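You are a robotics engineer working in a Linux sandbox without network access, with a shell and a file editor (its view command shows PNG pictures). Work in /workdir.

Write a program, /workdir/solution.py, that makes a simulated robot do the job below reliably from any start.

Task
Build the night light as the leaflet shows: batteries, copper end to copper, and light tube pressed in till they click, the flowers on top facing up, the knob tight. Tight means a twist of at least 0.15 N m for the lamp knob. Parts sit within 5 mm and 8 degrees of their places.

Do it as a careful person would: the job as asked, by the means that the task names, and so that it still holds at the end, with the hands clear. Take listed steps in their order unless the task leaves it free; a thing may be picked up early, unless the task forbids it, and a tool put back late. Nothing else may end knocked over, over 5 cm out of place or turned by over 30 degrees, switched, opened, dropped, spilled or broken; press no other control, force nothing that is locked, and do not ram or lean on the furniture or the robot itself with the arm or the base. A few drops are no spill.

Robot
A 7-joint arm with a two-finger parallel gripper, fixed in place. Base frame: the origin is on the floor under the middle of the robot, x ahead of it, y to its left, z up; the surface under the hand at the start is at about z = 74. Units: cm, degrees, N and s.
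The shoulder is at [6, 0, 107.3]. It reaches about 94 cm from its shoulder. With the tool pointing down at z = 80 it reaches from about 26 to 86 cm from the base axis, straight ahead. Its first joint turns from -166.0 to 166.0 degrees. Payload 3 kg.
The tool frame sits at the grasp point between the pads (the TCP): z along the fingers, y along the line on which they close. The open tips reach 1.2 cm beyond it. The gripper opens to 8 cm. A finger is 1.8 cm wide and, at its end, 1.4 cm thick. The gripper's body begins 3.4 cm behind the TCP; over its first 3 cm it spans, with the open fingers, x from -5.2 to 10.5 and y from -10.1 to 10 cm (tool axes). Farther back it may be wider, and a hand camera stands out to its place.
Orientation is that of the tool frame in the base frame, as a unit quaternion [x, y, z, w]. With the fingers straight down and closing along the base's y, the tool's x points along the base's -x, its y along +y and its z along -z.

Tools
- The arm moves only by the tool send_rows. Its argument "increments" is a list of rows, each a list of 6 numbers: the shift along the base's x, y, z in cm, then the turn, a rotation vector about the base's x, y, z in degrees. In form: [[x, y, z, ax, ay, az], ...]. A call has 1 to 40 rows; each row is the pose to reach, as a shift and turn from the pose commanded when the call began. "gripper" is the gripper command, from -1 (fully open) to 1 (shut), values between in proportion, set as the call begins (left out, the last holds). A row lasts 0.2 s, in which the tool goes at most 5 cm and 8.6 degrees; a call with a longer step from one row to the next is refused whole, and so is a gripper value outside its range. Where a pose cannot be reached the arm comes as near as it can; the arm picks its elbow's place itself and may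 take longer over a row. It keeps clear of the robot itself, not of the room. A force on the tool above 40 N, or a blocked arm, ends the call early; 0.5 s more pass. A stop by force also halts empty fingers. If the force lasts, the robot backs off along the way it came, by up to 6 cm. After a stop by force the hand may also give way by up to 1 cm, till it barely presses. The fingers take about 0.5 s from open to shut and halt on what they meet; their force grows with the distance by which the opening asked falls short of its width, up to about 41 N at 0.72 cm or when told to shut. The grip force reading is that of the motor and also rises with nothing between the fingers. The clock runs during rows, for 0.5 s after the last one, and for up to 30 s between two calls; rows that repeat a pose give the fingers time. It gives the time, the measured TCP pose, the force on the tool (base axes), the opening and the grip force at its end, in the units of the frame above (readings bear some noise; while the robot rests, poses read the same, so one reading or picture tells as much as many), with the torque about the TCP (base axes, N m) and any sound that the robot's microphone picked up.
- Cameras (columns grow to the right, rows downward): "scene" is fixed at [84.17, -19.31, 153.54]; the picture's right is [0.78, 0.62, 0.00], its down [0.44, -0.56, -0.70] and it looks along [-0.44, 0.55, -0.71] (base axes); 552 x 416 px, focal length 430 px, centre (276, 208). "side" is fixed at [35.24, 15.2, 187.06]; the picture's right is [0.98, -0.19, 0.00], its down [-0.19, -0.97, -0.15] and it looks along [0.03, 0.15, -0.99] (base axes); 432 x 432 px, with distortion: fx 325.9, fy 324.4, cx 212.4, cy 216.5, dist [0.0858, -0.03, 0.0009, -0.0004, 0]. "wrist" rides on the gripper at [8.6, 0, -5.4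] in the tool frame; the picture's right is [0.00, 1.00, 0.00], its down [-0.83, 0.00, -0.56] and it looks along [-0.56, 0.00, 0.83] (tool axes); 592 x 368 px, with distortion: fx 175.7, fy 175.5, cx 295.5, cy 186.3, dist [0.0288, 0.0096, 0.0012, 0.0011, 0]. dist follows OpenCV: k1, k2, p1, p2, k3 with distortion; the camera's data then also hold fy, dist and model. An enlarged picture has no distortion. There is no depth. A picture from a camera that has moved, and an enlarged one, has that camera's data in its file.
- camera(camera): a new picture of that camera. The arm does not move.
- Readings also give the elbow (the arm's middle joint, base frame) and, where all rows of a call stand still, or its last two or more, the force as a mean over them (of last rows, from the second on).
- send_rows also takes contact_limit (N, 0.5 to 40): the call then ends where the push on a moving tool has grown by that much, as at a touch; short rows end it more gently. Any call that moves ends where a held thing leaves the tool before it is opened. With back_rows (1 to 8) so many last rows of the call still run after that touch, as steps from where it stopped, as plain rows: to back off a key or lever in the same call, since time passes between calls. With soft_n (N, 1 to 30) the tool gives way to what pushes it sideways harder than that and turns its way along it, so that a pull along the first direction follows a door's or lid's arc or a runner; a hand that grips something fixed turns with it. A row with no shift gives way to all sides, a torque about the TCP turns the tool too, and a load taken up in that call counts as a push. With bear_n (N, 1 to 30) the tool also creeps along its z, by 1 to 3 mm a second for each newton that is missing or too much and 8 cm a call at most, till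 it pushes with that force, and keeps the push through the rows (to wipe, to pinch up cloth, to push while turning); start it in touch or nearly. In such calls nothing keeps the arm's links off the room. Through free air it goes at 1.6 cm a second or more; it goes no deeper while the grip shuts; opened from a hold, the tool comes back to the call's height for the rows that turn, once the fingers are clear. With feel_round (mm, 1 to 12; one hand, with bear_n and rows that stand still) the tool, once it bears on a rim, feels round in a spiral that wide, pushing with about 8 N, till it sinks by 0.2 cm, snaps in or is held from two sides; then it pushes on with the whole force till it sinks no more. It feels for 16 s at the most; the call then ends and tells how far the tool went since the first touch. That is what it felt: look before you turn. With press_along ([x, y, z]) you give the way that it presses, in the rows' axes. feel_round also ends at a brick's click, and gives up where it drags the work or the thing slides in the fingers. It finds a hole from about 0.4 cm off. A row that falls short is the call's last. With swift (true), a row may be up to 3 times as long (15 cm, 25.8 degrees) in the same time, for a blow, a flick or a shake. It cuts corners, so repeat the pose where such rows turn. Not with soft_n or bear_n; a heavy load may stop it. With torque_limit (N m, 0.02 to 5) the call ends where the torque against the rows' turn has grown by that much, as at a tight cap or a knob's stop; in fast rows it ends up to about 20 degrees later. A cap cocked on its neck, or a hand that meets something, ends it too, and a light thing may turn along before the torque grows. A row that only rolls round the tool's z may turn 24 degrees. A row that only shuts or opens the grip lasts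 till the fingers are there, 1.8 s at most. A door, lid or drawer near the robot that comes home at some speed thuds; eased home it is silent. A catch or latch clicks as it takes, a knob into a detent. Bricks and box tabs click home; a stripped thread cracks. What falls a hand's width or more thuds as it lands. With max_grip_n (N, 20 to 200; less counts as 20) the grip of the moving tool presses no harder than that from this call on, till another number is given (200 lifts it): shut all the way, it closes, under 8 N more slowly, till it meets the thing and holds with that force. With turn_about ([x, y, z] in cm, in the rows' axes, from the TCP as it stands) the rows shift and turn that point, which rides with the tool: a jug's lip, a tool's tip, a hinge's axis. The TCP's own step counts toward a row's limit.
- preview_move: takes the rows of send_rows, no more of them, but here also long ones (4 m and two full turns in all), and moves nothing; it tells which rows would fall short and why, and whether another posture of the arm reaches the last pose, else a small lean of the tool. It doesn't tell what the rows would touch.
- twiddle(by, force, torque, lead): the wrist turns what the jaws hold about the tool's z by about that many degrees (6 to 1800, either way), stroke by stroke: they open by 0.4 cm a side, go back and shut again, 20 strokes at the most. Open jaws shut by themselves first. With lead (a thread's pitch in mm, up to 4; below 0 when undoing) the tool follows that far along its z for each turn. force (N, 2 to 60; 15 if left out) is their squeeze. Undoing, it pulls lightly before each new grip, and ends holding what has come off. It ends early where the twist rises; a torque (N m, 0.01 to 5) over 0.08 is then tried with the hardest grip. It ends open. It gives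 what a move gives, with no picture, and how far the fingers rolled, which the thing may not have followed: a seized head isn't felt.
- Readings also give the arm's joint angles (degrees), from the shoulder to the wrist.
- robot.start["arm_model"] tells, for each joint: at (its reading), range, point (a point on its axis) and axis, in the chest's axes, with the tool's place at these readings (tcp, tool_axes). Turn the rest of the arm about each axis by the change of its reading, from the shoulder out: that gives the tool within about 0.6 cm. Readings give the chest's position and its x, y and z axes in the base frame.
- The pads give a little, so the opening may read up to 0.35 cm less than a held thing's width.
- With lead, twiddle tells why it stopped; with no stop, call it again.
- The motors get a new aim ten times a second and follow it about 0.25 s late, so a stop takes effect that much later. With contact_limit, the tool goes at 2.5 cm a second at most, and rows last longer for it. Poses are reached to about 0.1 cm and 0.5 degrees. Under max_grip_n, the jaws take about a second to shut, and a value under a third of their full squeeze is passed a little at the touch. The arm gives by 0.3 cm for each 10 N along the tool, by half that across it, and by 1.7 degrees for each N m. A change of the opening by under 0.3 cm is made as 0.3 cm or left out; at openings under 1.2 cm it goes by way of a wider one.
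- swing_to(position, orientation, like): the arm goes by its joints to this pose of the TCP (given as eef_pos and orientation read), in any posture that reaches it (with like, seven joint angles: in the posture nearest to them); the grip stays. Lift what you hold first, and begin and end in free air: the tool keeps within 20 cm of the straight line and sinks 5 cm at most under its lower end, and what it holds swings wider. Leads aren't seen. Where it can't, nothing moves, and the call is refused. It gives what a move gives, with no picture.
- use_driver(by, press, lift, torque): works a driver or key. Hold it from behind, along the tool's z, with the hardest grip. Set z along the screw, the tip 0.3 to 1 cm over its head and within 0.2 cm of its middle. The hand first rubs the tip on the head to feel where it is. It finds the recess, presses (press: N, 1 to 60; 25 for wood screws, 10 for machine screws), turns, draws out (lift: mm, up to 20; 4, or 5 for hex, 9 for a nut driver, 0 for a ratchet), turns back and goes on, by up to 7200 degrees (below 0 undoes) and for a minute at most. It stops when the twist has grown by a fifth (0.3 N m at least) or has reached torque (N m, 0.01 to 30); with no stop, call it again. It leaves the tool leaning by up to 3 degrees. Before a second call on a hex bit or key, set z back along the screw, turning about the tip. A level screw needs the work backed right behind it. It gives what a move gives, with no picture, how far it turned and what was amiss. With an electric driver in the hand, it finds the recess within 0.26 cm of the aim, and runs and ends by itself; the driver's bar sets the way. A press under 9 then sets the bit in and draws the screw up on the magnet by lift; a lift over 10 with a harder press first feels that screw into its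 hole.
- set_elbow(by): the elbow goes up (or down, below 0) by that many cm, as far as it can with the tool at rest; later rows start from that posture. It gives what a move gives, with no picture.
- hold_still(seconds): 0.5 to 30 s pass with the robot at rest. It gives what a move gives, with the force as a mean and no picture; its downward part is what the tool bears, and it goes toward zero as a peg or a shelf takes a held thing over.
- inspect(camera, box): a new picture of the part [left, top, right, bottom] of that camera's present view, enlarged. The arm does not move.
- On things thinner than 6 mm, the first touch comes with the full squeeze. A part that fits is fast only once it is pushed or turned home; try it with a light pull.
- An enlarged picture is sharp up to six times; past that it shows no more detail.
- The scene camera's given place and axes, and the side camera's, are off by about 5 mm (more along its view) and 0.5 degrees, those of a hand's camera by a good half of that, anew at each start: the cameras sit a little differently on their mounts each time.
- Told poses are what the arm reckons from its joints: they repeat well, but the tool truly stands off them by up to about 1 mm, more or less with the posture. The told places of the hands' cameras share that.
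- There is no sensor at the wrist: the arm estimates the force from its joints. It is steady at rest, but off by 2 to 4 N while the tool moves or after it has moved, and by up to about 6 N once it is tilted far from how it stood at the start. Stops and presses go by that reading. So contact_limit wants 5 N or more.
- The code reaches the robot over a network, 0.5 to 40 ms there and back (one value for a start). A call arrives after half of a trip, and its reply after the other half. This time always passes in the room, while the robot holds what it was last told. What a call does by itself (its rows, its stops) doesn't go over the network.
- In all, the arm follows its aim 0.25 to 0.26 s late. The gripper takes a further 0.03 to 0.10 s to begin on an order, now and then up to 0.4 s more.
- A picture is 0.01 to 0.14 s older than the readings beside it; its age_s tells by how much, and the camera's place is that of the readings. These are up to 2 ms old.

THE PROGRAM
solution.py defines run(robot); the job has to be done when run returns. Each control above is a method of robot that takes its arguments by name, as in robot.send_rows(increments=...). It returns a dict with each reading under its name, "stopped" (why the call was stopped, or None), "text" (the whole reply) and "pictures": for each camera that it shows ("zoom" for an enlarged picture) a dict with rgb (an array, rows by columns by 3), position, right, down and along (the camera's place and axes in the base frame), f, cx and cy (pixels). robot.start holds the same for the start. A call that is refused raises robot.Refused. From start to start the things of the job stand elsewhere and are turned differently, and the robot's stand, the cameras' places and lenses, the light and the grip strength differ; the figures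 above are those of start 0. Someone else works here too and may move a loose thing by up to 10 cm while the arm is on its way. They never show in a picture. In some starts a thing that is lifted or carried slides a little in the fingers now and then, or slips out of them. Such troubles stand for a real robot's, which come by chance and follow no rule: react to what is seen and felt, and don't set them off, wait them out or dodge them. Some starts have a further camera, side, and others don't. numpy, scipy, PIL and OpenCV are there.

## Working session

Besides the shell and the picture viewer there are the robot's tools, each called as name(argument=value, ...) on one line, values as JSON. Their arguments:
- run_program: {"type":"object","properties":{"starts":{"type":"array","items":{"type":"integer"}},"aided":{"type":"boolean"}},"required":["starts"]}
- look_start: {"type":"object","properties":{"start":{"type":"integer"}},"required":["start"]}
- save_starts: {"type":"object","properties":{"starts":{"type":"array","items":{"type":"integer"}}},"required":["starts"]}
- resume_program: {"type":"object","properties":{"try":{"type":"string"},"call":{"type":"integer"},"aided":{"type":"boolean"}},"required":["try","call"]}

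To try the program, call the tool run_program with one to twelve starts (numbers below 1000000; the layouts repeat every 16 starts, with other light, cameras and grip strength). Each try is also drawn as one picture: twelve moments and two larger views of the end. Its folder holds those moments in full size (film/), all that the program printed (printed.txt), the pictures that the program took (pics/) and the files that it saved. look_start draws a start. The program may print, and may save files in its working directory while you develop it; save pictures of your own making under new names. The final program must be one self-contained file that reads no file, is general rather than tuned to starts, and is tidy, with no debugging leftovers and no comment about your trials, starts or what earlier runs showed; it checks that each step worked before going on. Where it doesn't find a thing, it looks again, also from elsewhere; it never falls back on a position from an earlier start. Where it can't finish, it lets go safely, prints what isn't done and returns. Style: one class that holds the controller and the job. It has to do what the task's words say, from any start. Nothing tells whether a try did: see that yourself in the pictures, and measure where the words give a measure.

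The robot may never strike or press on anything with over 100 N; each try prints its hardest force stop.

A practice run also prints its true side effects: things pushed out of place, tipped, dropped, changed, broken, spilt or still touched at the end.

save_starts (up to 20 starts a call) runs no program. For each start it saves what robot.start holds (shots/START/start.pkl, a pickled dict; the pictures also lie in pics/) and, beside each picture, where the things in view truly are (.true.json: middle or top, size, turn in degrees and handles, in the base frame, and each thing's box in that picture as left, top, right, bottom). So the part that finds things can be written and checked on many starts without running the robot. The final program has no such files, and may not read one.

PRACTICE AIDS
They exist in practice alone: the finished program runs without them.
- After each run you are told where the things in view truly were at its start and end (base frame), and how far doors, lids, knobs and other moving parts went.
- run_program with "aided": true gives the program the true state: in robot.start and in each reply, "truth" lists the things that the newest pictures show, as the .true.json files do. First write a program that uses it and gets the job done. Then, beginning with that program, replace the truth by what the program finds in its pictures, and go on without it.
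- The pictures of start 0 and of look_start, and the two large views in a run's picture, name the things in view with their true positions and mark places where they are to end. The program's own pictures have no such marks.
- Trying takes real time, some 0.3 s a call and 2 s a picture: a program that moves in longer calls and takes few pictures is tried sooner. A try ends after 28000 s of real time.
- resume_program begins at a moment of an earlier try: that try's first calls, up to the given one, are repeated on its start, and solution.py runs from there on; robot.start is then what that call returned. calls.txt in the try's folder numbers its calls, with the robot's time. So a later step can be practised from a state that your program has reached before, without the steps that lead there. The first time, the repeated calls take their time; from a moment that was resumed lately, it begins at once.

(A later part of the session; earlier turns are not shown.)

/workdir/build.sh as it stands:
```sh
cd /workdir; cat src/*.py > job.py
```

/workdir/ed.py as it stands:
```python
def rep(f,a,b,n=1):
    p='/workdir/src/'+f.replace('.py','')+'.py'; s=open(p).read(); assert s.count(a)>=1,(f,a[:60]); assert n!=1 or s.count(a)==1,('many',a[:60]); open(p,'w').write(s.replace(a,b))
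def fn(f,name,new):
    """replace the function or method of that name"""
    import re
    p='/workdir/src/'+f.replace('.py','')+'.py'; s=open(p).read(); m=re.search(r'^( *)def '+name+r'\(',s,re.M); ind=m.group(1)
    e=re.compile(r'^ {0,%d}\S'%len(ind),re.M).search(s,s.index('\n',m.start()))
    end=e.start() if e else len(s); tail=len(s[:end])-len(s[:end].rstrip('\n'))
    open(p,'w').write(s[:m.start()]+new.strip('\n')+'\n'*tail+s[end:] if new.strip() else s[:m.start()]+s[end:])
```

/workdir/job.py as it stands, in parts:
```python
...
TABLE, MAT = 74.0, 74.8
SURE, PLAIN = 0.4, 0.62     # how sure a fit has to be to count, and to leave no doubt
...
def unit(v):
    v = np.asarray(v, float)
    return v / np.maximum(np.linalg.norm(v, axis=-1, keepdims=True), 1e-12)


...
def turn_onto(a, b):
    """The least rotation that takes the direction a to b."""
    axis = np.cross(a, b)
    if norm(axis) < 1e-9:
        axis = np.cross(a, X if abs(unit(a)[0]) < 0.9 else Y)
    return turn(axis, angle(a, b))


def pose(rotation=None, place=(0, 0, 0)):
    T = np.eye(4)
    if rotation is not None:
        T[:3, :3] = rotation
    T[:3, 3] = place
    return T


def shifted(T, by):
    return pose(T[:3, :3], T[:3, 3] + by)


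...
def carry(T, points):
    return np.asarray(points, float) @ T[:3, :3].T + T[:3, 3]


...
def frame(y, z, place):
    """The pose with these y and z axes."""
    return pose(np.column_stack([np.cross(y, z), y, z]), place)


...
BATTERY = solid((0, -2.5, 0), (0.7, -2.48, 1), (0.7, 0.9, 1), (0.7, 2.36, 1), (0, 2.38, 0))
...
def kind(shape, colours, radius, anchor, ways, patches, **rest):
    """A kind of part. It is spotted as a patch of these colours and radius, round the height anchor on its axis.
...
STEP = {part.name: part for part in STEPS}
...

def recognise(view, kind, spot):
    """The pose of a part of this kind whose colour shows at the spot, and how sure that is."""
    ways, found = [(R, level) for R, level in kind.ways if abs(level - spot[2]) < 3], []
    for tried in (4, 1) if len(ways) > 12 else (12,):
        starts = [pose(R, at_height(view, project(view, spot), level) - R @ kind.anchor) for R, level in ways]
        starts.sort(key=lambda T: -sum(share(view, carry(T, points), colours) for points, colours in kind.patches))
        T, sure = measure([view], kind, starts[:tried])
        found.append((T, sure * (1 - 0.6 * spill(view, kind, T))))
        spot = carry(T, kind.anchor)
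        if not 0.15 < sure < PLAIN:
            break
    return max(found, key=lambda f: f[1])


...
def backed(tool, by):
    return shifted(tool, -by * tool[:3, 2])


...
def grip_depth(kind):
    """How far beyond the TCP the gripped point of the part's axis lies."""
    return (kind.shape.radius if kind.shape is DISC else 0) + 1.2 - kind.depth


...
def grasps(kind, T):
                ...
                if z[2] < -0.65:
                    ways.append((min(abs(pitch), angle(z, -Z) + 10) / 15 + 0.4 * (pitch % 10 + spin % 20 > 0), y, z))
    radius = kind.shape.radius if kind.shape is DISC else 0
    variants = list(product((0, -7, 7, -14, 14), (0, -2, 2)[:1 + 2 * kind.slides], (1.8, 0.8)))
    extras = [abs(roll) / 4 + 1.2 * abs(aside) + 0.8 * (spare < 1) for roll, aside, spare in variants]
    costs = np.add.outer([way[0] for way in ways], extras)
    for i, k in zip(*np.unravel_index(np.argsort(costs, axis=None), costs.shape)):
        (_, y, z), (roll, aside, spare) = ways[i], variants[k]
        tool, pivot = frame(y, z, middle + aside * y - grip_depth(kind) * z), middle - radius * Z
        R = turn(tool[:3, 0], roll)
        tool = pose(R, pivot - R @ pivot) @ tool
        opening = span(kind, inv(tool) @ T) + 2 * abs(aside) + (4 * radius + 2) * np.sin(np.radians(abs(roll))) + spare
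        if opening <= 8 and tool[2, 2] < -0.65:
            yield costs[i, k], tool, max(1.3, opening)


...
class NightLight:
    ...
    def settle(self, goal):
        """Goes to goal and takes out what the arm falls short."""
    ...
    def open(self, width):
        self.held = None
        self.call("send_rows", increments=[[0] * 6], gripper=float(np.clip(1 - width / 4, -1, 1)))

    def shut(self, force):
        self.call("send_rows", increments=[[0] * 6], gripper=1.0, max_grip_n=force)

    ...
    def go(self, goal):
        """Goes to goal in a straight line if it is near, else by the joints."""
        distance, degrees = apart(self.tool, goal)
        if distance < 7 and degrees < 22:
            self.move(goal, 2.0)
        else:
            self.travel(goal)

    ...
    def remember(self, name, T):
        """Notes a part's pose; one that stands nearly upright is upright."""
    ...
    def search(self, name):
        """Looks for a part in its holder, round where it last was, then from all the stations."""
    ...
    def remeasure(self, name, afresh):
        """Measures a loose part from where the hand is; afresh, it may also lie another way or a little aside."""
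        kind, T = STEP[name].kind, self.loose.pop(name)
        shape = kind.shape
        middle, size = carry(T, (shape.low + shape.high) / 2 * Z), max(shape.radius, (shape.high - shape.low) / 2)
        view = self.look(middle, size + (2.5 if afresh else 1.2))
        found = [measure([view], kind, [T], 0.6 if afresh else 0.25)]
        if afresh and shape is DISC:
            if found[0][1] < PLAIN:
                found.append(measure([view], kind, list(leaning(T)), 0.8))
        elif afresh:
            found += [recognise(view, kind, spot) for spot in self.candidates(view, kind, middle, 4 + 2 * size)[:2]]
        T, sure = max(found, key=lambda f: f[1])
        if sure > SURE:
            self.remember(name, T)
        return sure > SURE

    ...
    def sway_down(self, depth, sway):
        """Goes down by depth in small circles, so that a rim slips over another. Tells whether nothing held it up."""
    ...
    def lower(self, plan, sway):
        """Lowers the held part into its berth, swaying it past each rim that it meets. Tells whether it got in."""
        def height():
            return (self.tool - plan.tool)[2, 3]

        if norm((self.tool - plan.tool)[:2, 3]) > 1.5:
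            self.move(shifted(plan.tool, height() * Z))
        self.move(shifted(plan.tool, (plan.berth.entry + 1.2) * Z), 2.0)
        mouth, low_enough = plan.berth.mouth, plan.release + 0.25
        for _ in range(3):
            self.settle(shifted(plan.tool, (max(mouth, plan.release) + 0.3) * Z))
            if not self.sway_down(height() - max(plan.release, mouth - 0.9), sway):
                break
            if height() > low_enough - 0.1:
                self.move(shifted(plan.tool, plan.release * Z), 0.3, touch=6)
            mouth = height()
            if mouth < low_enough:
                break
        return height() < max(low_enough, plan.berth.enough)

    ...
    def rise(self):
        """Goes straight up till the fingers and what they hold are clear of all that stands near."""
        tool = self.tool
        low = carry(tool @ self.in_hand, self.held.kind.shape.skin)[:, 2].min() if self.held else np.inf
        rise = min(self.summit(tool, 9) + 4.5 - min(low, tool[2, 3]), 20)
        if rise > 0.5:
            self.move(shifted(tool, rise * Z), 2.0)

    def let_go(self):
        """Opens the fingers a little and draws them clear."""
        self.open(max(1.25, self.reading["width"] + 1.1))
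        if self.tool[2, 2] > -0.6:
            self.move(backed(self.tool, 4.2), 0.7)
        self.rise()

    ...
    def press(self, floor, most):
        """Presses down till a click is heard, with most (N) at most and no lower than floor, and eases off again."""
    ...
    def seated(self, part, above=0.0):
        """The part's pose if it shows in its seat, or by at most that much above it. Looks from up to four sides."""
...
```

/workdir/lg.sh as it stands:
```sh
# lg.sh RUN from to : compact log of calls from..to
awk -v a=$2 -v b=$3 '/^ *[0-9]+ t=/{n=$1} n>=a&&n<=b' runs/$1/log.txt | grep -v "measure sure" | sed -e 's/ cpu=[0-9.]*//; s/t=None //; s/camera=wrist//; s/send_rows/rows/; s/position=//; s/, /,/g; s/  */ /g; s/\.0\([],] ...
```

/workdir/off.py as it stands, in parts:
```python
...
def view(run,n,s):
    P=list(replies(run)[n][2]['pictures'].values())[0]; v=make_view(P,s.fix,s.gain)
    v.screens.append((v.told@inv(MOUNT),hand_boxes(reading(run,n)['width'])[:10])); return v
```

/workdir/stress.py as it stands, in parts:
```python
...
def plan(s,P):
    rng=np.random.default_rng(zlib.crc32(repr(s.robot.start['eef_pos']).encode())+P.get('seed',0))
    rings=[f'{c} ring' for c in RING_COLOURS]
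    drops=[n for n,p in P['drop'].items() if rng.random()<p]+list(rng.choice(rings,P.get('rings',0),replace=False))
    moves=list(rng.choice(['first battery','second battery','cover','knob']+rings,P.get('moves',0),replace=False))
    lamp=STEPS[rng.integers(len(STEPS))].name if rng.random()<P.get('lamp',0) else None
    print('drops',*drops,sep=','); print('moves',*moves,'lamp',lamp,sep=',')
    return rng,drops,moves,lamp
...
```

View /workdir/a.png

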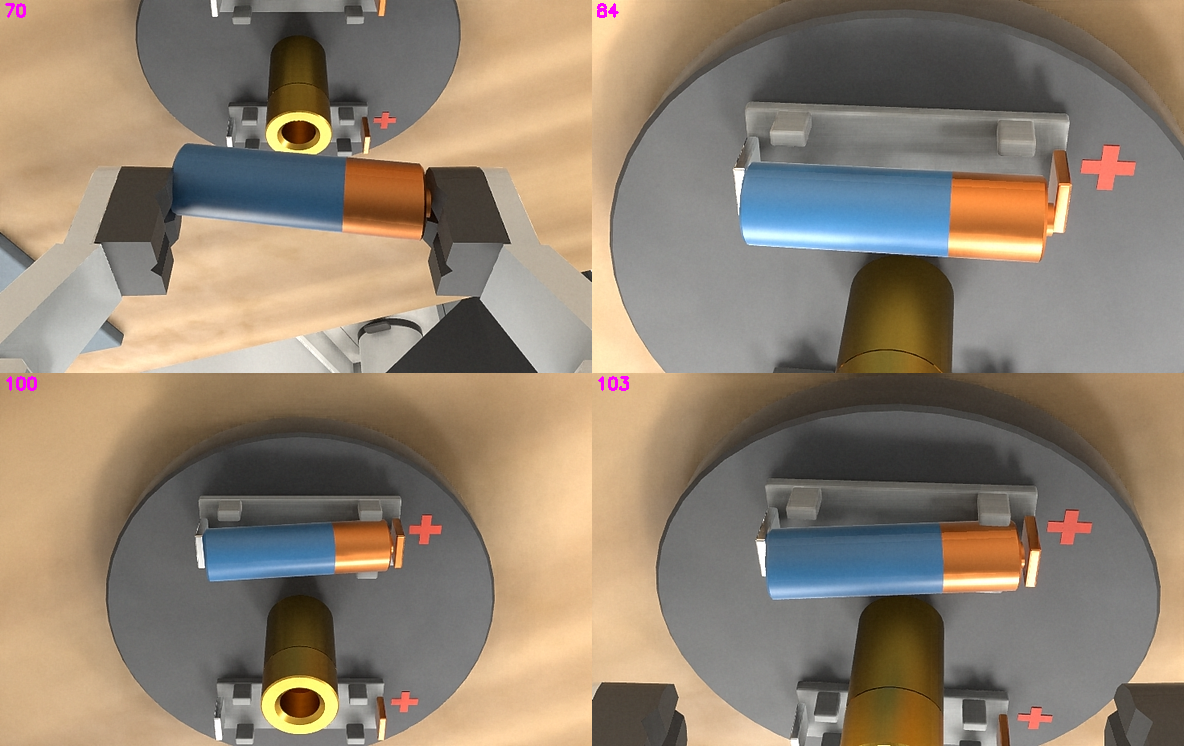

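```bash
cd /workdir; export OMP_NUM_THREADS=1; cat > e1.py <<'E'
from ed import *
fn('g_job','press_battery','''
    def press_battery(self, part):
        """Presses the battery that lies in the clip's mouth home with the shut fingertips, more on an end that is higher."""
        self.let_go()
        along = self.seat[:3, 2] * np.sign(self.seat[:3, 2] @ self.put_at[:3, 1])
        down = unit(np.cross(along, np.cross(self.put_at[:3, 2], along)))
        for _ in range(2):
            T = self.seated(part, part.rest)
            if T is None:
                raise RuntimeError("it does not lie in its clip")
            place = carry(T, np.clip(6 * T[2, 2], -1, 1) * Z)
            tips = backed(frame(along, down, [*place[:2], self.seat[2, 3]]), 1.9)
            self.go(shifted(tips, 5 * Z))
            self.shut(200)
            self.settle(shifted(tips, Z))
            self.press(tips[2, 3] - 0.25, 22)
            self.rise()
            if self.clicked:
                return
''')
E
python3 e1.py; sh build.sh; a=$(grep "=== do first" runs/034_start77/log.txt | head -1| tr -dc 0-9); sh lg.sh 034_start77 $a $((a+52)) 165 | grep -v "fit[0-9]" | grep -v inspect
```

```text
 remember knob [30.7 75.02 74.93] axis [0. 0. 1.]
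=== do first battery (state 40)
 41 t=40.9 rows n=1 to=[0,0,0,0,0,0] gripper=-0.8 -> p=[19.92,47.98,108.01] F=[0.7,-0.5,-0.1] w=7.2 
 42 t=43.6 swing_to [24,67,84.9] like=[79,47,0,80,-18,65,-50] -> p=[23.94,66.99,84.86] F=[0.2,-1.5,-1] w=7.2 
 remember first battery [24.99 63.22 75.7 ] axis [-0.69 0.72 -0.01] | ERR [ 0.13 -0.13 0.21] truth yaw 44.0 tilt 0
 44 t=60.7 rows n=1 to=[0,0,0,0,0,0] gripper=0.45 -> p=[23.94,66.98,84.87] F=[-0.2,-1.2,-1.1] w=2.24 
 45 t=62.6 swing_to [27.5,65.7,85.4] like=[70,52,-0,69,8,78,-67] -> p=[27.48,65.71,85.38] F=[0.4,1.1,0] w=2.24 
 remember first battery [25.12 63.2 75.77] axis [-0.7 0.71 -0.04] | ERR [ 0.27 -0.14 0.28] truth yaw 44.0 tilt 0
 47 t=70.9 rows n=1 to=[-0.2,0.15,-0.44,-1.44,-1.38,0.99] -> p=[27.28,65.88,84.97] F=[0.9,0.2,-0.2] w=2.24 
 48 t=72.1 rows n=3 to=[-1.08,-1.36,-4.72,0.05,0.2,-0.02] -> p=[26.19,64.5,80.22] F=[0.2,-1,-0.4] w=2.24 
 remember first battery [25.08 63.22 75.76] axis [-0.7 0.71 -0.03] | ERR [ 0.23 -0.12 0.26] truth yaw 44.0 tilt 0
 50 t=72.9 rows n=1 to=[-0.3,-0.3,-1.2,0.05,0.2,-0.02] -> p=[25.91,64.24,79.11] F=[-0.7,0.2,-1.6] w=2.24 
 51 t=74.7 rows n=6 to=[-0.5,-0.63,-2.16,0.08,-0.32,-0.05] contact_limit=6 -> p=[25.43,63.56,76.91] F=[1.1,0.1,0.4] w=2.24 
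 52 t=75.6 rows n=1 to=[0,0,0,0,0,0] gripper=1.0 max_grip_n=200 -> p=[25.45,63.58,76.93] F=[1,-0.6,2.4] w=1.16 
 53 t=76.5 rows n=5 to=[0,0,3,0,0,0] -> p=[25.37,63.54,78.05] F=[0.4,0.5,-1.2] w=0.0 stopped in row 3: the held thing left the tool
!!! first battery it slipped out of the fingers
=== recover (state 53)
 54 t=77.5 rows n=1 to=[0,0,0,0,0,0] gripper=0.69 -> p=[25.37,63.55,78.04] F=[0.5,0.6,-1.2] w=1.2 
 55 t=79.6 rows n=8 to=[0,0,14.06,0,0,0] -> p=[25.35,63.53,92.08] F=[0.8,-0.6,-1.1] w=1.2 
=== do first battery (state 55)
 56 t=82.3 swing_to [22,53.1,97.5] like=[73,8,0,124,-0,48,0] -> p=[21.96,53.16,97.5] F=[0.3,-0.4,-1.3] w=1.2 
 57 camera 
 remember first battery [24.93 63.16 75.53] axis [-0.69 0.72 0.01] | ERR [ 0.07 -0.08 0.03] truth yaw 44.0 tilt 9
 59 t=93.0 rows n=1 to=[0,0,0,0,0,0] gripper=-0.8 -> p=[21.98,53.17,97.49] F=[0.3,-0.3,-1.2] w=7.16 
 60 t=95.5 swing_to [23.9,67.1,84.9] like=[79,47,0,79,-18,65,-49] -> p=[23.91,67.07,84.92] F=[0,-1.2,0] w=7.16 
 remember first battery [24.98 63.16 75.8 ] axis [-0.69 0.72 -0.04] | ERR [ 0.12 -0.08 0.31] truth yaw 44.0 tilt 9
 62 t=113.1 rows n=1 to=[0,0,0,0,0,0] gripper=0.45 -> p=[23.92,67.07,84.89] F=[0.8,-1.2,0.9] w=2.24 
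 63 t=115.0 swing_to [27.2,65.9,85.4] like=[70,53,-0,67,7,79,-65] -> p=[27.15,65.93,85.43] F=[0.8,-0.3,-1.4] w=2.24 
 remember first battery [25.06 63.18 75.75] axis [-0.69 0.72 -0.03] | ERR [ 0.2 -0.06 0.26] truth yaw 44.0 tilt 9
 65 t=123.3 rows n=1 to=[0.15,-0.16,-0.5,0.7,0.41,0.35] -> p=[27.39,65.68,84.92] F=[0.9,-1,-0.6] w=2.24 
 66 t=124.5 rows n=3 to=[-1.21,-1.21,-4.69,-0.25,0.3,0.27] -> p=[26.1,64.46,80.26] F=[2.1,0.1,-0.1] w=2.24 
 remember first battery [25.04 63.18 75.77] axis [-0.7 0.72 -0.03] | ERR [ 0.18 -0.06 0.28] truth yaw 44.0 tilt 9
 68 t=125.3 rows n=1 to=[-0.24,-0.35,-1.21,-0.01,-0.26,-0.15] -> p=[25.93,64.14,78.99] F=[0.6,-0.3,-0.9] w=2.24 
 69 t=127.1 rows n=6 to=[-0.57,-0.6,-2.01,-0.01,-0.26,-0.15] contact_limit=6 -> p=[25.38,63.53,77] F=[0.5,0.6,0] w=2.24 
 70 t=128.0 rows n=1 to=[0,0,0,0,0,0] gripper=1.0 max_grip_n=200 -> p=[25.5,63.68,77.39] F=[2.9,0.2,6] w=0.0 
!!! first battery the fingers did not close on it as they should
=== recover (state 70)
 71 t=129.4 rows n=1 to=[0,0,0,0,0,0] gripper=0.69 -> p=[25.49,63.68,77.39] F=[1,0,-1] w=1.2 
 72 t=131.5 rows n=8 to=[0,0,14.71,0,0,0] -> p=[25.36,63.55,91.75] F=[-0.2,1.3,-0.8] w=1.2 
=== do first battery (state 72)
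 73 t=143.7 rows n=1 to=[0,0,0,0,0,0] gripper=-0.8 -> p=[25.35,63.56,91.71] F=[-0.1,1.1,-1] w=7.16 
 74 t=145.5 swing_to [23.9,67.3,85] like=[80,50,0,74,-20,71,-50] -> p=[23.88,67.35,84.99] F=[-0.4,-1,-0.9] w=7.16 
 remember first battery [24.88 63.17 75.84] axis [-0.69 0.72 -0.06] | ERR [ 0.12 -0.08 0.34] truth yaw 43.0 tilt 9
 76 t=175.0 rows n=1 to=[0,0,0,0,0,0] gripper=0.2 -> p=[23.87,67.34,84.98] F=[-0.1,-0.7,-1.1] w=3.16 
 77 t=176.5 rows n=4 to=[-3.86,0.47,-1.84,-9.83,-18.89,-5.33] -> p=[19.96,67.87,83.13] F=[-0.2,-2,-1.1] w=3.16 
 remember first battery [24.88 63.09 75.45] axis [-0.68 0.73 -0.05] | ERR [ 0.12 -0.15 -0.05] truth yaw 43.0 tilt 9
 79 t=189.3 rows n=1 to=[0.28,-0.25,-0.48,0.51,0.77,-0.35] -> p=[20.26,67.53,82.68] F=[-0.5,-2.2,-1.2] w=3.16 
 80 t=192.5 rows n=13 to=[2.46,-2.22,-3.7,0.21,0.25,0.1] contact_limit=6 -> p=[22.77,65.36,79] F=[0.9,-1.7,-0.3] w=3.16 
 81 t=193.2 rows n=1 to=[-0.05,-0.05,-0.02,-0.06,-0.06,-0.22] -> p=[22.76,65.29,78.95] F=[0.4,-0.9,0.1] w=3.16 
 remember first battery [24.82 63.22 75.68] axis [-0.69 0.73 -0.02] | ERR [ 0.06 -0.02 0.18] truth yaw 43.0 tilt 9
 83 t=194.1 rows n=1 to=[0.57,-0.49,-0.71,0.05,-0.16,0.39] -> p=[23.27,64.8,78.21] F=[-0.4,-1,0.7] w=3.16 
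 84 t=195.8 rows n=6 to=[1.15,-1.02,-1.58,0.03,-0.22,-0.26] contact_limit=6 -> p=[24.44,63.82,76.58] F=[-1.1,-1,-1.1] w=3.16 
 85 t=196.8 rows n=1 to=[0,0,0,0,0,0] gripper=1.0 max_grip_n=200 -> p=[24.44,63.82,76.58] F=[-1.1,-1,-1.1] w=1.3 
 86 t=198.3 rows n=5 to=[0,0,3,0,0,0] -> p=[24.43,63.77,79.66] F=[0.2,-2.4,-1.5] w=1.3 
 87 t=199.1 rows n=1 to=[0,0,3,0,0,0] -> p=[24.46,63.76,82.6] F=[-0.8,-2.6,-1.9] w=1.3 
!!! first battery it cannot be placed as it is held
=== recover (state 87)
 88 t=201.0 rows n=6 to=[0,0,11.14,0,0,0] -> p=[24.43,63.8,93.81] F=[-0.6,-1.8,-1.5] w=1.3 
 89 t=204.0 swing_to [36.7,31.6,108] like=[46,-19,0,138,0,61,-0] -> p=[36.67,31.52,107.99] F=[0.5,0.8,-1.2] w=1.3 
 90 camera 
 91 t=206.8 swing_to [34.2,34.6,82.7] like=[51,30,-0,115,1,77,7] -> p=[34.18,34.63,82.61] F=[-0.5,-1.5,-0.3] w=1.3 
 92 t=207.7 rows n=2 to=[0.14,0.1,-3.77,-0.29,0.06,-0.25] -> p=[34.34,34.74,78.88] F=[-0.6,0.7,-0.3] w=1.3 
```

```bash
cd /workdir; export OMP_NUM_THREADS=1; cat > t14.py <<'E'
import re,glob,numpy as np
from job import *
np.set_printoptions(precision=2,suppress=True)
arr=lambda s:np.array(s.split(),float)
D={}
for f in sorted(glob.glob('runs/029*/log.txt')+glob.glob('runs/03[24]*/log.txt')):
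    last=None
    for l in open(f):
        m=re.search(r'remember (.*?) \[(.*?)\] axis \[(.*?)\].*ERR \[(.*?)\].*tilt (\d+)',l)
        if m: last=m
        elif 'gripper=1.0' in l and last:
            name=last.group(1); p,a,e=map(arr,last.groups()[1:4]); last=None
            if np.abs(e).max()>1: continue
            k=STEP[name].kind; T=pose(turn_onto(Z,a),p); low=carry(T,k.shape.skin)[:,2].min()
            D.setdefault(STEP[name].sort.split()[-1],[]).append(np.r_[e,low,low-e[2]])
for k,v in D.items():
    v=np.array(v); print(k,len(v),'xy',np.percentile(np.hypot(v[:,0],v[:,1]),[50,95,100]),'z',np.percentile(v[:,2],[0,5,50,95,100]),'true low',np.unique(np.round(v[:,4],1),return_counts=True))
E
python3 t14.py; grep -E "battery" runs/034_start*/log.txt | grep "held" | awk '{print $0}' | sed 's/.*start\([0-9]*\).*in_hand/\1/; s/| ERR.*//' | awk 'NR%2==0' | tr -s ' ' | tr '\n' ';'
```

```text
battery 87 xy [0.13 0.26 0.3 ] z [-0.08 -0.01  0.09  0.19  0.28] true low (array([74. , 74.7, 74.8, 74.9, 75.9]), array([12,  2, 53, 14,  6]))
cover 34 xy [0.1  0.17 0.22] z [-0.06 -0.03  0.05  0.11  0.16] true low (array([74. , 74.1, 74.8]), array([ 4,  2, 28]))
tube 37 xy [0.11 0.23 0.26] z [-0.13 -0.1   0.    0.04  0.09] true low (array([74.1, 74.2, 74.8, 75.1]), array([ 1,  1,  1, 34]))
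ring 165 xy [0.09 0.15 0.26] z [-0.11 -0.05  0.03  0.09  0.12] true low (array([73.9, 74. , 74.1, 74.7, 74.8]), array([  5,  42,   2,   1, 115]))
disc 167 xy [0.09 0.21 0.25] z [-0.23 -0.18 -0.02  0.09  0.13] true low (array([75.2]), array([167]))
washer 31 xy [0.1  0.14 0.18] z [-0.13 -0.1  -0.01  0.03  0.1 ] true low (array([74. , 75.8]), array([ 3, 28]))
62 [-0.06 -0.03 0.96] axis [-0. 1. 0.] ;63 [ 0.11 -0.04 0.95] axis [0. 1. 0.02] ;65 [0.06 0.02 0.89] axis [-0.01 -1. 0.01] ;65 [-0.04 0.01 1.26] axis [-0. -1. 0.01] ;66 [-0.08 -0.01 1.03] axis [ 0. 1. -0.01] ;67 [ 0.06 -0.01 0.99] axis [-0.02 1. 0.01] ;70 [0.05 0. 0.97] axis [ 0.02 -1. -0.01] ;71 [-0.06 -0. 0.97] axis [ 0.01 -1. -0. ] ;72 [ 0.04 -0.01 0.97] axis [ 0.01 -1. -0.02] ;73 [-0.01 -0.01 0.98] axis [ 0. 1. -0.01] ;74 [ 0.05 -0.03 1.01] axis [ 0.02 0.99 -0.12] ;74 [ 0.01 -0.04 1.41] axis [0.02 1. 0.05] ;75 [0.02 0.02 1.04] axis [-0.01 -1. 0.01] ;runs/034_start77/log.txt:!!! first battery it cannot be placed as it is held;77 [ 0.11 -0.03 0.8 ] axis [0.01 1. 0.01] ;
```

```bash
cd /workdir; export OMP_NUM_THREADS=1; cat > e1.py <<'E'
from ed import *
rep('d_find','''def recognise(view, kind, spot):''','''def grounded(view, kind, T):
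    """T, moved along the line of sight till the part rests on the table or on a mat, if it nearly does."""
    low, sight = carry(T, kind.shape.skin)[:, 2].min(), T[:3, 3] - view.pose[:3, 3]
    short = (MAT if low > (TABLE + MAT) / 2 else TABLE) - low
    return shifted(T, sight * short / sight[2]) if kind.slides and abs(short) < 0.4 else T


def recognise(view, kind, spot):''')
rep('g_job','''        if sure > SURE:
            self.remember(name, T)
        return sure > SURE''','''        if sure > SURE:
            self.remember(name, grounded(view, kind, T))
        return sure > SURE''')
rep('f_plan','''        tool, pivot = frame(y, z, middle + aside * y - grip_depth(kind) * z), middle - radius * Z
''','''        depth = grip_depth(kind) - 0.25 * (kind.shape is BATTERY and abs(y @ axis) < 0.5)
        tool, pivot = frame(y, z, middle + aside * y - depth * z), middle - radius * Z
''')
E
python3 e1.py; sh build.sh; a=$(grep "=== do flower" runs/034_start75/log.txt | head -1| tr -dc 0-9); sh lg.sh 034_start75 $a $((a+26)) 165 | grep -v "fit[0-9]" | grep -v inspect; n=$(grep -B8 "does not get where" runs/034_start73/log.txt | grep " t=" | head -1 | awk '{print $1}');  sh lg.sh 034_start73 $((n-3)) $((n+8)) 165 | grep -v "fit[0-9]" | grep -v inspect
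```

```text
=== do flower disc (state 416)
 417 t=550.2 rows n=1 to=[0,0,0,0,0,0] gripper=0.52 -> p=[48.91,42.08,95.15] F=[-0.8,-0.6,-0.6] w=1.94 
 418 t=553.0 swing_to [66,20.2,92.1] like=[19,24,-0,108,0,47,63] -> p=[66.03,20.19,92.15] F=[-0.7,1,-0.7] w=1.94 
 remember flower disc [72.51 26.58 81.11] axis [-0.7 -0.71 0. ] | ERR [ 0.11 -0.12 -0.09] truth yaw -45.0 tilt 90
 420 t=554.6 rows n=3 to=[6.52,6.43,0.07,0.02,0.28,-0.1] -> p=[72.57,26.68,92.25] F=[-1.1,-0.9,0.1] w=1.94 
 421 t=555.5 rows n=2 to=[-0.02,-0.06,-2.43,0.04,0.02,-0.21] -> p=[72.55,26.57,89.8] F=[-1.2,0.8,-0.2] w=1.94 
 remember flower disc [72.41 26.61 81.2 ] axis [-0.7 -0.71 0. ] | ERR [ 0.01 -0.09 0. ] truth yaw -45.0 tilt 90
 423 t=556.3 rows n=1 to=[-0.08,0.04,-0.88,-0.17,0.11,-0.21] -> p=[72.48,26.64,88.92] F=[-1.4,1.2,-1.2] w=1.94 
 424 t=558.2 rows n=7 to=[-0.02,-0.04,-2.6,-0.24,-0.36,0.41] contact_limit=6 -> p=[72.46,26.59,86.33] F=[-0.9,-0.8,-0.4] w=1.94 
 425 t=559.1 rows n=1 to=[0,0,0,0,0,0] gripper=1.0 max_grip_n=200 -> p=[72.46,26.61,86.31] F=[-0.8,-0.2,-0.4] w=0.08 
 426 t=560.6 rows n=5 to=[0,0,3,0,0,0] -> p=[72.46,26.58,89.34] F=[-1.4,0.7,-0.7] w=0.0 stopped in row 5: the held thing left the tool
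!!! flower disc it slipped out of the fingers
=== recover (state 426)
 427 t=561.5 rows n=1 to=[0,0,0,0,0,0] gripper=0.69 -> p=[72.46,26.58,89.33] F=[-1.3,0.7,-0.5] w=1.19 
=== do flower disc (state 427)
 428 t=564.3 swing_to [66.8,24.4,97.3] like=[22,24,-0,100,0,56,0] -> p=[66.84,24.37,97.24] F=[-1.3,0.3,-0.9] w=1.19 
 remember flower disc [72.55 26.61 81.06] axis [-0.71 -0.71 -0.01] | ERR [ 0.05 0.01 -0.14] truth yaw -45.0 tilt 91
 430 t=565.6 rows n=1 to=[0,0,0,0,0,0] gripper=0.52 -> p=[66.84,24.37,97.23] F=[-1.2,0.1,-1] w=1.89 
 431 t=568.3 swing_to [66.1,20.2,92.1] like=[19,24,-0,108,0,47,63] -> p=[66.13,20.23,92.03] F=[-1.7,0.2,-0.1] w=1.89 
 remember flower disc [72.53 26.58 81.11] axis [-0.71 -0.71 -0.01] | ERR [ 0.03 -0.02 -0.09] truth yaw -45.0 tilt 91
 433 t=570.6 rows n=3 to=[6.35,6.3,0.2,0.05,0.15,0.15] -> p=[72.52,26.42,92.33] F=[-1.4,0.3,-1.1] w=1.89 
 434 t=571.6 rows n=2 to=[-0.02,0.13,-2.5,-0.18,-0.12,-0.11] -> p=[72.46,26.55,89.83] F=[-0.4,-1,-0.7] w=1.89 
 remember flower disc [72.42 26.59 81.24] axis [-0.71 -0.71 -0.01] | ERR [-0.08 -0.01 0.04] truth yaw -45.0 tilt 91
 436 t=572.5 rows n=1 to=[-0.04,0.02,-0.89,-0.18,-0.12,-0.11] -> p=[72.41,26.62,88.95] F=[-1.1,-0.3,-0.6] w=1.89 
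 437 t=574.4 rows n=7 to=[0.03,-0.04,-2.61,0.39,-0.24,-0.11] contact_limit=6 -> p=[72.49,26.6,86.38] F=[-1.1,0.8,0] w=1.89 
 438 t=575.3 rows n=1 to=[0,0,0,0,0,0] gripper=1.0 max_grip_n=200 -> p=[72.47,26.59,86.36] F=[-1.7,0.1,0] w=0.08 
 439 t=576.8 rows n=5 to=[0,0,3,0,0,0] -> p=[72.41,26.58,89.35] F=[-0.3,-0.9,-1.3] w=0.08 
 440 t=577.5 rows n=1 to=[0,0,3,0,0,0] -> p=[72.39,26.56,92.32] F=[0.5,0,-0.9] w=0.08 
 441 t=582.8 swing_to [40.6,36.6,100.8] like=[61,-4,-2,156,-139,69,72] -> p=[40.58,36.53,100.79] F=[-1.2,-0.1,-2.1] w=0.08 
 442 t=584.0 swing_to [44.1,40.2,94.7] like=[60,13,-2,146,-141,73,77] -> p=[44.08,40.18,94.72] F=[-1,-1.3,-2.9] w=0.08 
 386 t=504.8 rows n=7 to=[0,0,-0.29,0,0,0] -> p=[65.25,25.61,89.56] F=[-0.9,1.6,-3] w=0.08 
 387 t=506.7 rows n=7 to=[0,0,-0.29,0,0,0] -> p=[65.25,25.62,89.21] F=[0.2,0.9,-1.9] w=0.08 
 388 t=508.6 rows n=7 to=[0,0,-0.29,0,0,0] -> p=[65.25,25.61,88.88] F=[0.3,0.9,-1.9] w=0.08 
 389 t=510.6 rows n=7 to=[0,0,-0.29,0,0,0] -> p=[65.24,25.6,88.66] F=[1.7,2.3,-1.9] w=0.08 
 390 t=513.4 rows n=10 to=[-0,0.01,-2.82,-0.22,-0.19,0.4] contact_limit=6 -> p=[65.21,25.72,86.13] F=[0.7,2,-1.6] w=0.08 stopped in row 10: the force on the tool cha
 391 t=514.1 rows n=1 to=[0.03,-0.11,0.3,0.08,0.41,-0.09] -> p=[65.24,25.57,86.41] F=[1.1,2.9,-1.7] w=0.08 
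 392 t=516.0 rows n=7 to=[0,0,-0.28,0,0,0] -> p=[65.27,25.5,86.24] F=[0.1,4.1,0.7] w=0.08 
 393 t=518.0 rows n=7 to=[0,0,-0.28,0,0,0] -> p=[65.21,25.65,86.1] F=[-1.2,4.9,4] w=0.08 
 394 t=518.7 rows n=1 to=[0.03,-0.04,-0.26,-0.5,-0.1,-0.14] contact_limit=6 -> p=[65.25,25.72,86.12] F=[-2.9,6.4,8] w=0.08 
 395 t=519.4 rows n=1 to=[-0.01,-0.11,0.3,-0.24,-0.09,-0.23] -> p=[65.16,25.67,86.13] F=[-2,7.4,2.6] w=0.08 
 396 t=520.2 rows n=1 to=[0.08,-0.06,0.29,0.14,0.02,0.2] -> p=[65.31,25.45,86.22] F=[-0.6,7.5,-1.4] w=0.08 
!!! green ring the hand does not get where it should
=== recover (state 396)
 397 t=522.5 rows n=9 to=[0,0,16.09,0,0,0] -> p=[65.36,25.29,102.24] F=[0.8,2.8,-4.1] w=0.08 
```

```bash
cd /workdir; export OMP_NUM_THREADS=1; cat > e1.py <<'E'
from ed import *
rep('g_job','''        for _ in range(3):
            self.settle(shifted(plan.tool, (max(mouth, plan.release) + 0.3) * Z))
            if not self.sway_down(''','''        for approach in (self.settle, self.move, self.move):
            approach(shifted(plan.tool, (max(mouth, plan.release) + 0.3) * Z))
            if not self.sway_down(''')
E
python3 e1.py; sh build.sh; cat > near.py <<'E'
import re,glob,sys,numpy as np
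np.set_printoptions(precision=2,suppress=True)
S={}
for f in sorted(glob.glob(f'runs/{sys.argv[1]}*/log.txt')):
    step='survey'; run=f[5:-8].split('start')[1]; n=0; notes=[]; L=open(f).read().split('\n')
    for i,l in enumerate(L):
        if l.startswith('=== do'): step=l[7:].split(' (')[0]
        if ' t=' in l[:8]: n=l.split()[0]
        m=re.search(r'F=(\[.*?\])',l)
        if m and 'twiddle' not in l:
            F=np.array(eval(m.group(1)))
            if np.hypot(*F[:2])>8 or (abs(F[2])>11 and step!='tube' and 'battery' not in step) or abs(F[2])>24: notes.append(f'{n}:{step} F{F}')
        if 'lowered False' in l: notes.append(f'{n}:{step} not in')
        if 'lamp NOT' in l: notes.append(f'{n}:{step} lamp NOT')
        if 'moved None' in l: notes.append(f'{n}:{step} held None')
        m=re.search(r'held .* moved ([\d.]+)',l)
        if m and float(m.group(1))>.5: notes.append(f'{n}:{step} slid {m.group(1)}')
        if 'REFUSED' in l: notes.append(f'{n}:{step} refused')
        m=re.search(r'fit\d (\w+) score ([\d.]+)',l)
        if m and 'fit' not in L[i+1] and m.group(1)!='measure': S.setdefault((m.group(1),step.split()[-1] if step[-1] not in '1234' else 'disc'),[]).append(float(m.group(2)))
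        m=re.search(r'measure sure ([\d.]+)',l)
        if m and step!='survey' and (L[i+1].startswith('===') or (' t=' in L[i+1][:8])): S.setdefault(('seated/other',step.split()[-1] if step[-1] not in '1234' else 'disc'),[]).append(float(m.group(1)))
    print(run,'; '.join(notes))
for k,v in sorted(S.items()): print(k,len(v),np.sort(v)[:4],np.median(v).round(2))
E
python3 near.py 034
```

```text
62 190:red ring F[-9.8 -1.9  1.9]; 191:red ring F[-7.8 -2.7  3.3]; 193:red ring F[-7.8 -3.6  4.9]; 256:orange ring F[-8.7 -2.5  2.7]; 257:orange ring F[-9.  -1.   2.2]; 258:orange ring F[-9.1 -1.5  2.5]; 259:orange ring F[-7.9 -1.5  3.6]; 285:mirror disc 2 F[ 3.4 -0.3 12.1]; 325:yellow ring F[-9.3 -0.3  3.3]; 326:yellow ring F[-9.7  0.9  2.5]; 327:yellow ring F[-8.7  0.8  1.9]; 328:yellow ring F[-9.7 -0.3  3.1]; 401:mirror disc 4 held None
63 
65 348:mirror disc 3 F[-7.9 -2.6 -1.2]; 404:mirror disc 4 F[-8.6 -5.3 -2.4]; 405:mirror disc 4 F[-6.7 -4.5 -0.1]; 407:mirror disc 4 F[-7.2 -6.1 -0.1]; 408:mirror disc 4 F[-8.3 -7.9  0.9]
66 283:mirror disc 2 F[-0.8 -8.1  0.6]; 286:mirror disc 2 F[ 2.  -8.8 -0.3]; 338:mirror disc 3 held None
67 
70 148:cover not in; 397:mirror disc 4 slid 1.89; 401:mirror disc 4 slid 2.01; 412:mirror disc 4 F[-7.3 -4.1  0.1]; 413:mirror disc 4 F[-7.6 -4.5  0.8]
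71 265:mirror disc 2 F[-6.2 -5.2  0.4]; 266:mirror disc 2 F[-6.  -7.9 -1.6]; 267:mirror disc 2 F[-5.6 -7.2 -1.7]; 268:mirror disc 2 F[-7.1 -8.6  3.2]; 269:mirror disc 2 F[-6.3 -9.2  3.6]; 270:mirror disc 2 F[-6.3 -8.3  2.6]; 271:mirror disc 2 F[-6.8 -9.4  2.2]; 272:mirror disc 2 F[ -6.3 -10.2   3.2]; 316:mirror disc 3 slid 1.29
72 335:mirror disc 3 F[-4.6 -7.2 -1.5]; 336:mirror disc 3 F[-6.4 -7.2  3.2]; 338:mirror disc 3 F[-5.5 -6.6  2.8]
73 
74 94:first battery F[-4.2 -6.  24.9]; 158:first battery slid 0.53
75 
77 265:mirror disc 1 slid 1.33; 269:mirror disc 1 slid 1.63
('camera_fix', 'survey') 12 [0.8  0.9  0.9  0.91] 0.94
('find_discs', 'survey') 12 [0.86 0.89 0.91 0.91] 0.92
('find_leaflet', 'survey') 12 [0.68 0.76 0.77 0.77] 0.8
('measure_held', 'battery') 28 [0.85 0.86 0.87 0.88] 0.92
('measure_held', 'cover') 13 [0.58 0.64 0.65 0.72] 0.74
('measure_held', 'knob') 12 [0.66 0.7  0.7  0.71] 0.73
('measure_held', 'ring') 61 [0.67 0.72 0.72 0.73] 0.76
('measure_held', 'tube') 13 [0.7  0.71 0.71 0.72] 0.74
('measure_held', 'washer') 13 [0.68 0.69 0.69 0.7 ] 0.71
('measure_lamp', 'battery') 28 [0.57 0.58 0.6  0.61] 0.66
('measure_lamp', 'cover') 13 [0.57 0.58 0.62 0.64] 0.7
('measure_lamp', 'disc') 69 [0.5  0.5  0.51 0.52] 0.6
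('measure_lamp', 'knob') 12 [0.61 0.63 0.64 0.65] 0.68
('measure_lamp', 'ring') 61 [0.54 0.57 0.62 0.63] 0.68
('measure_lamp', 'tube') 12 [0.59 0.62 0.63 0.67] 0.69
('measure_lamp', 'washer') 13 [0.66 0.68 0.69 0.69] 0.71
('seated/other', 'battery') 25 [0.81 0.82 0.83 0.83] 0.87
('seated/other', 'cover') 12 [0.81 0.83 0.83 0.86] 0.88
('seated/other', 'disc') 60 [0.67 0.67 0.68 0.68] 0.76
('seated/other', 'knob') 12 [0.55 0.56 0.56 0.58] 0.6
('seated/other', 'ring') 60 [0.44 0.57 0.58 0.58] 0.65
('seated/other', 'washer') 12 [0.56 0.58 0.58 0.59] 0.6
```

```bash
cd /workdir && ls && cat build.sh && wc -l src/*.py job.py
```

```text
__pycache__
a.png
b.png
build.sh
cal0.py
cal1.pkl
cal1.py
cal2.pkl
cal2.py
col.py
core.py
data.py
dev.py
dev0.py
devsol.py
dims.py
dry
dry.py
dry0.txt
dry1.txt
e1.py
ed.py
ex.py
fallback1.py
fing.py
fits.py
grid.py
job.py
lay.py
leaf_truth.pkl
lg.sh
m0.png
m1.png
mont.py
near.py
o1.txt
o2.txt
off.py
pics
rim.pkl
rimdata.py
rimshow.py
rimtest.py
rimtest2.py
runs
seatstat.py
sh.py
shots
show.py
solution.py
src
src_bak_032
src_v1
start0
stress.py
stresssol.py
synth.py
synth1.txt
t1.py
t10.py
t11.py
t12.py
t13.py
t14.py
t2.py
t3.py
t4.py
t5.py
t6.py
t7.py
t8.py
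t9.py
t_cal.py
tab.py
cd /workdir; cat src/*.py > job.py
   106 src/a_head.py
   147 src/b_parts.py
   223 src/c_vision.py
   151 src/d_find.py
    66 src/e_arm.py
   152 src/f_plan.py
   895 src/g_job.py
  1740 job.py
  3480 total
```

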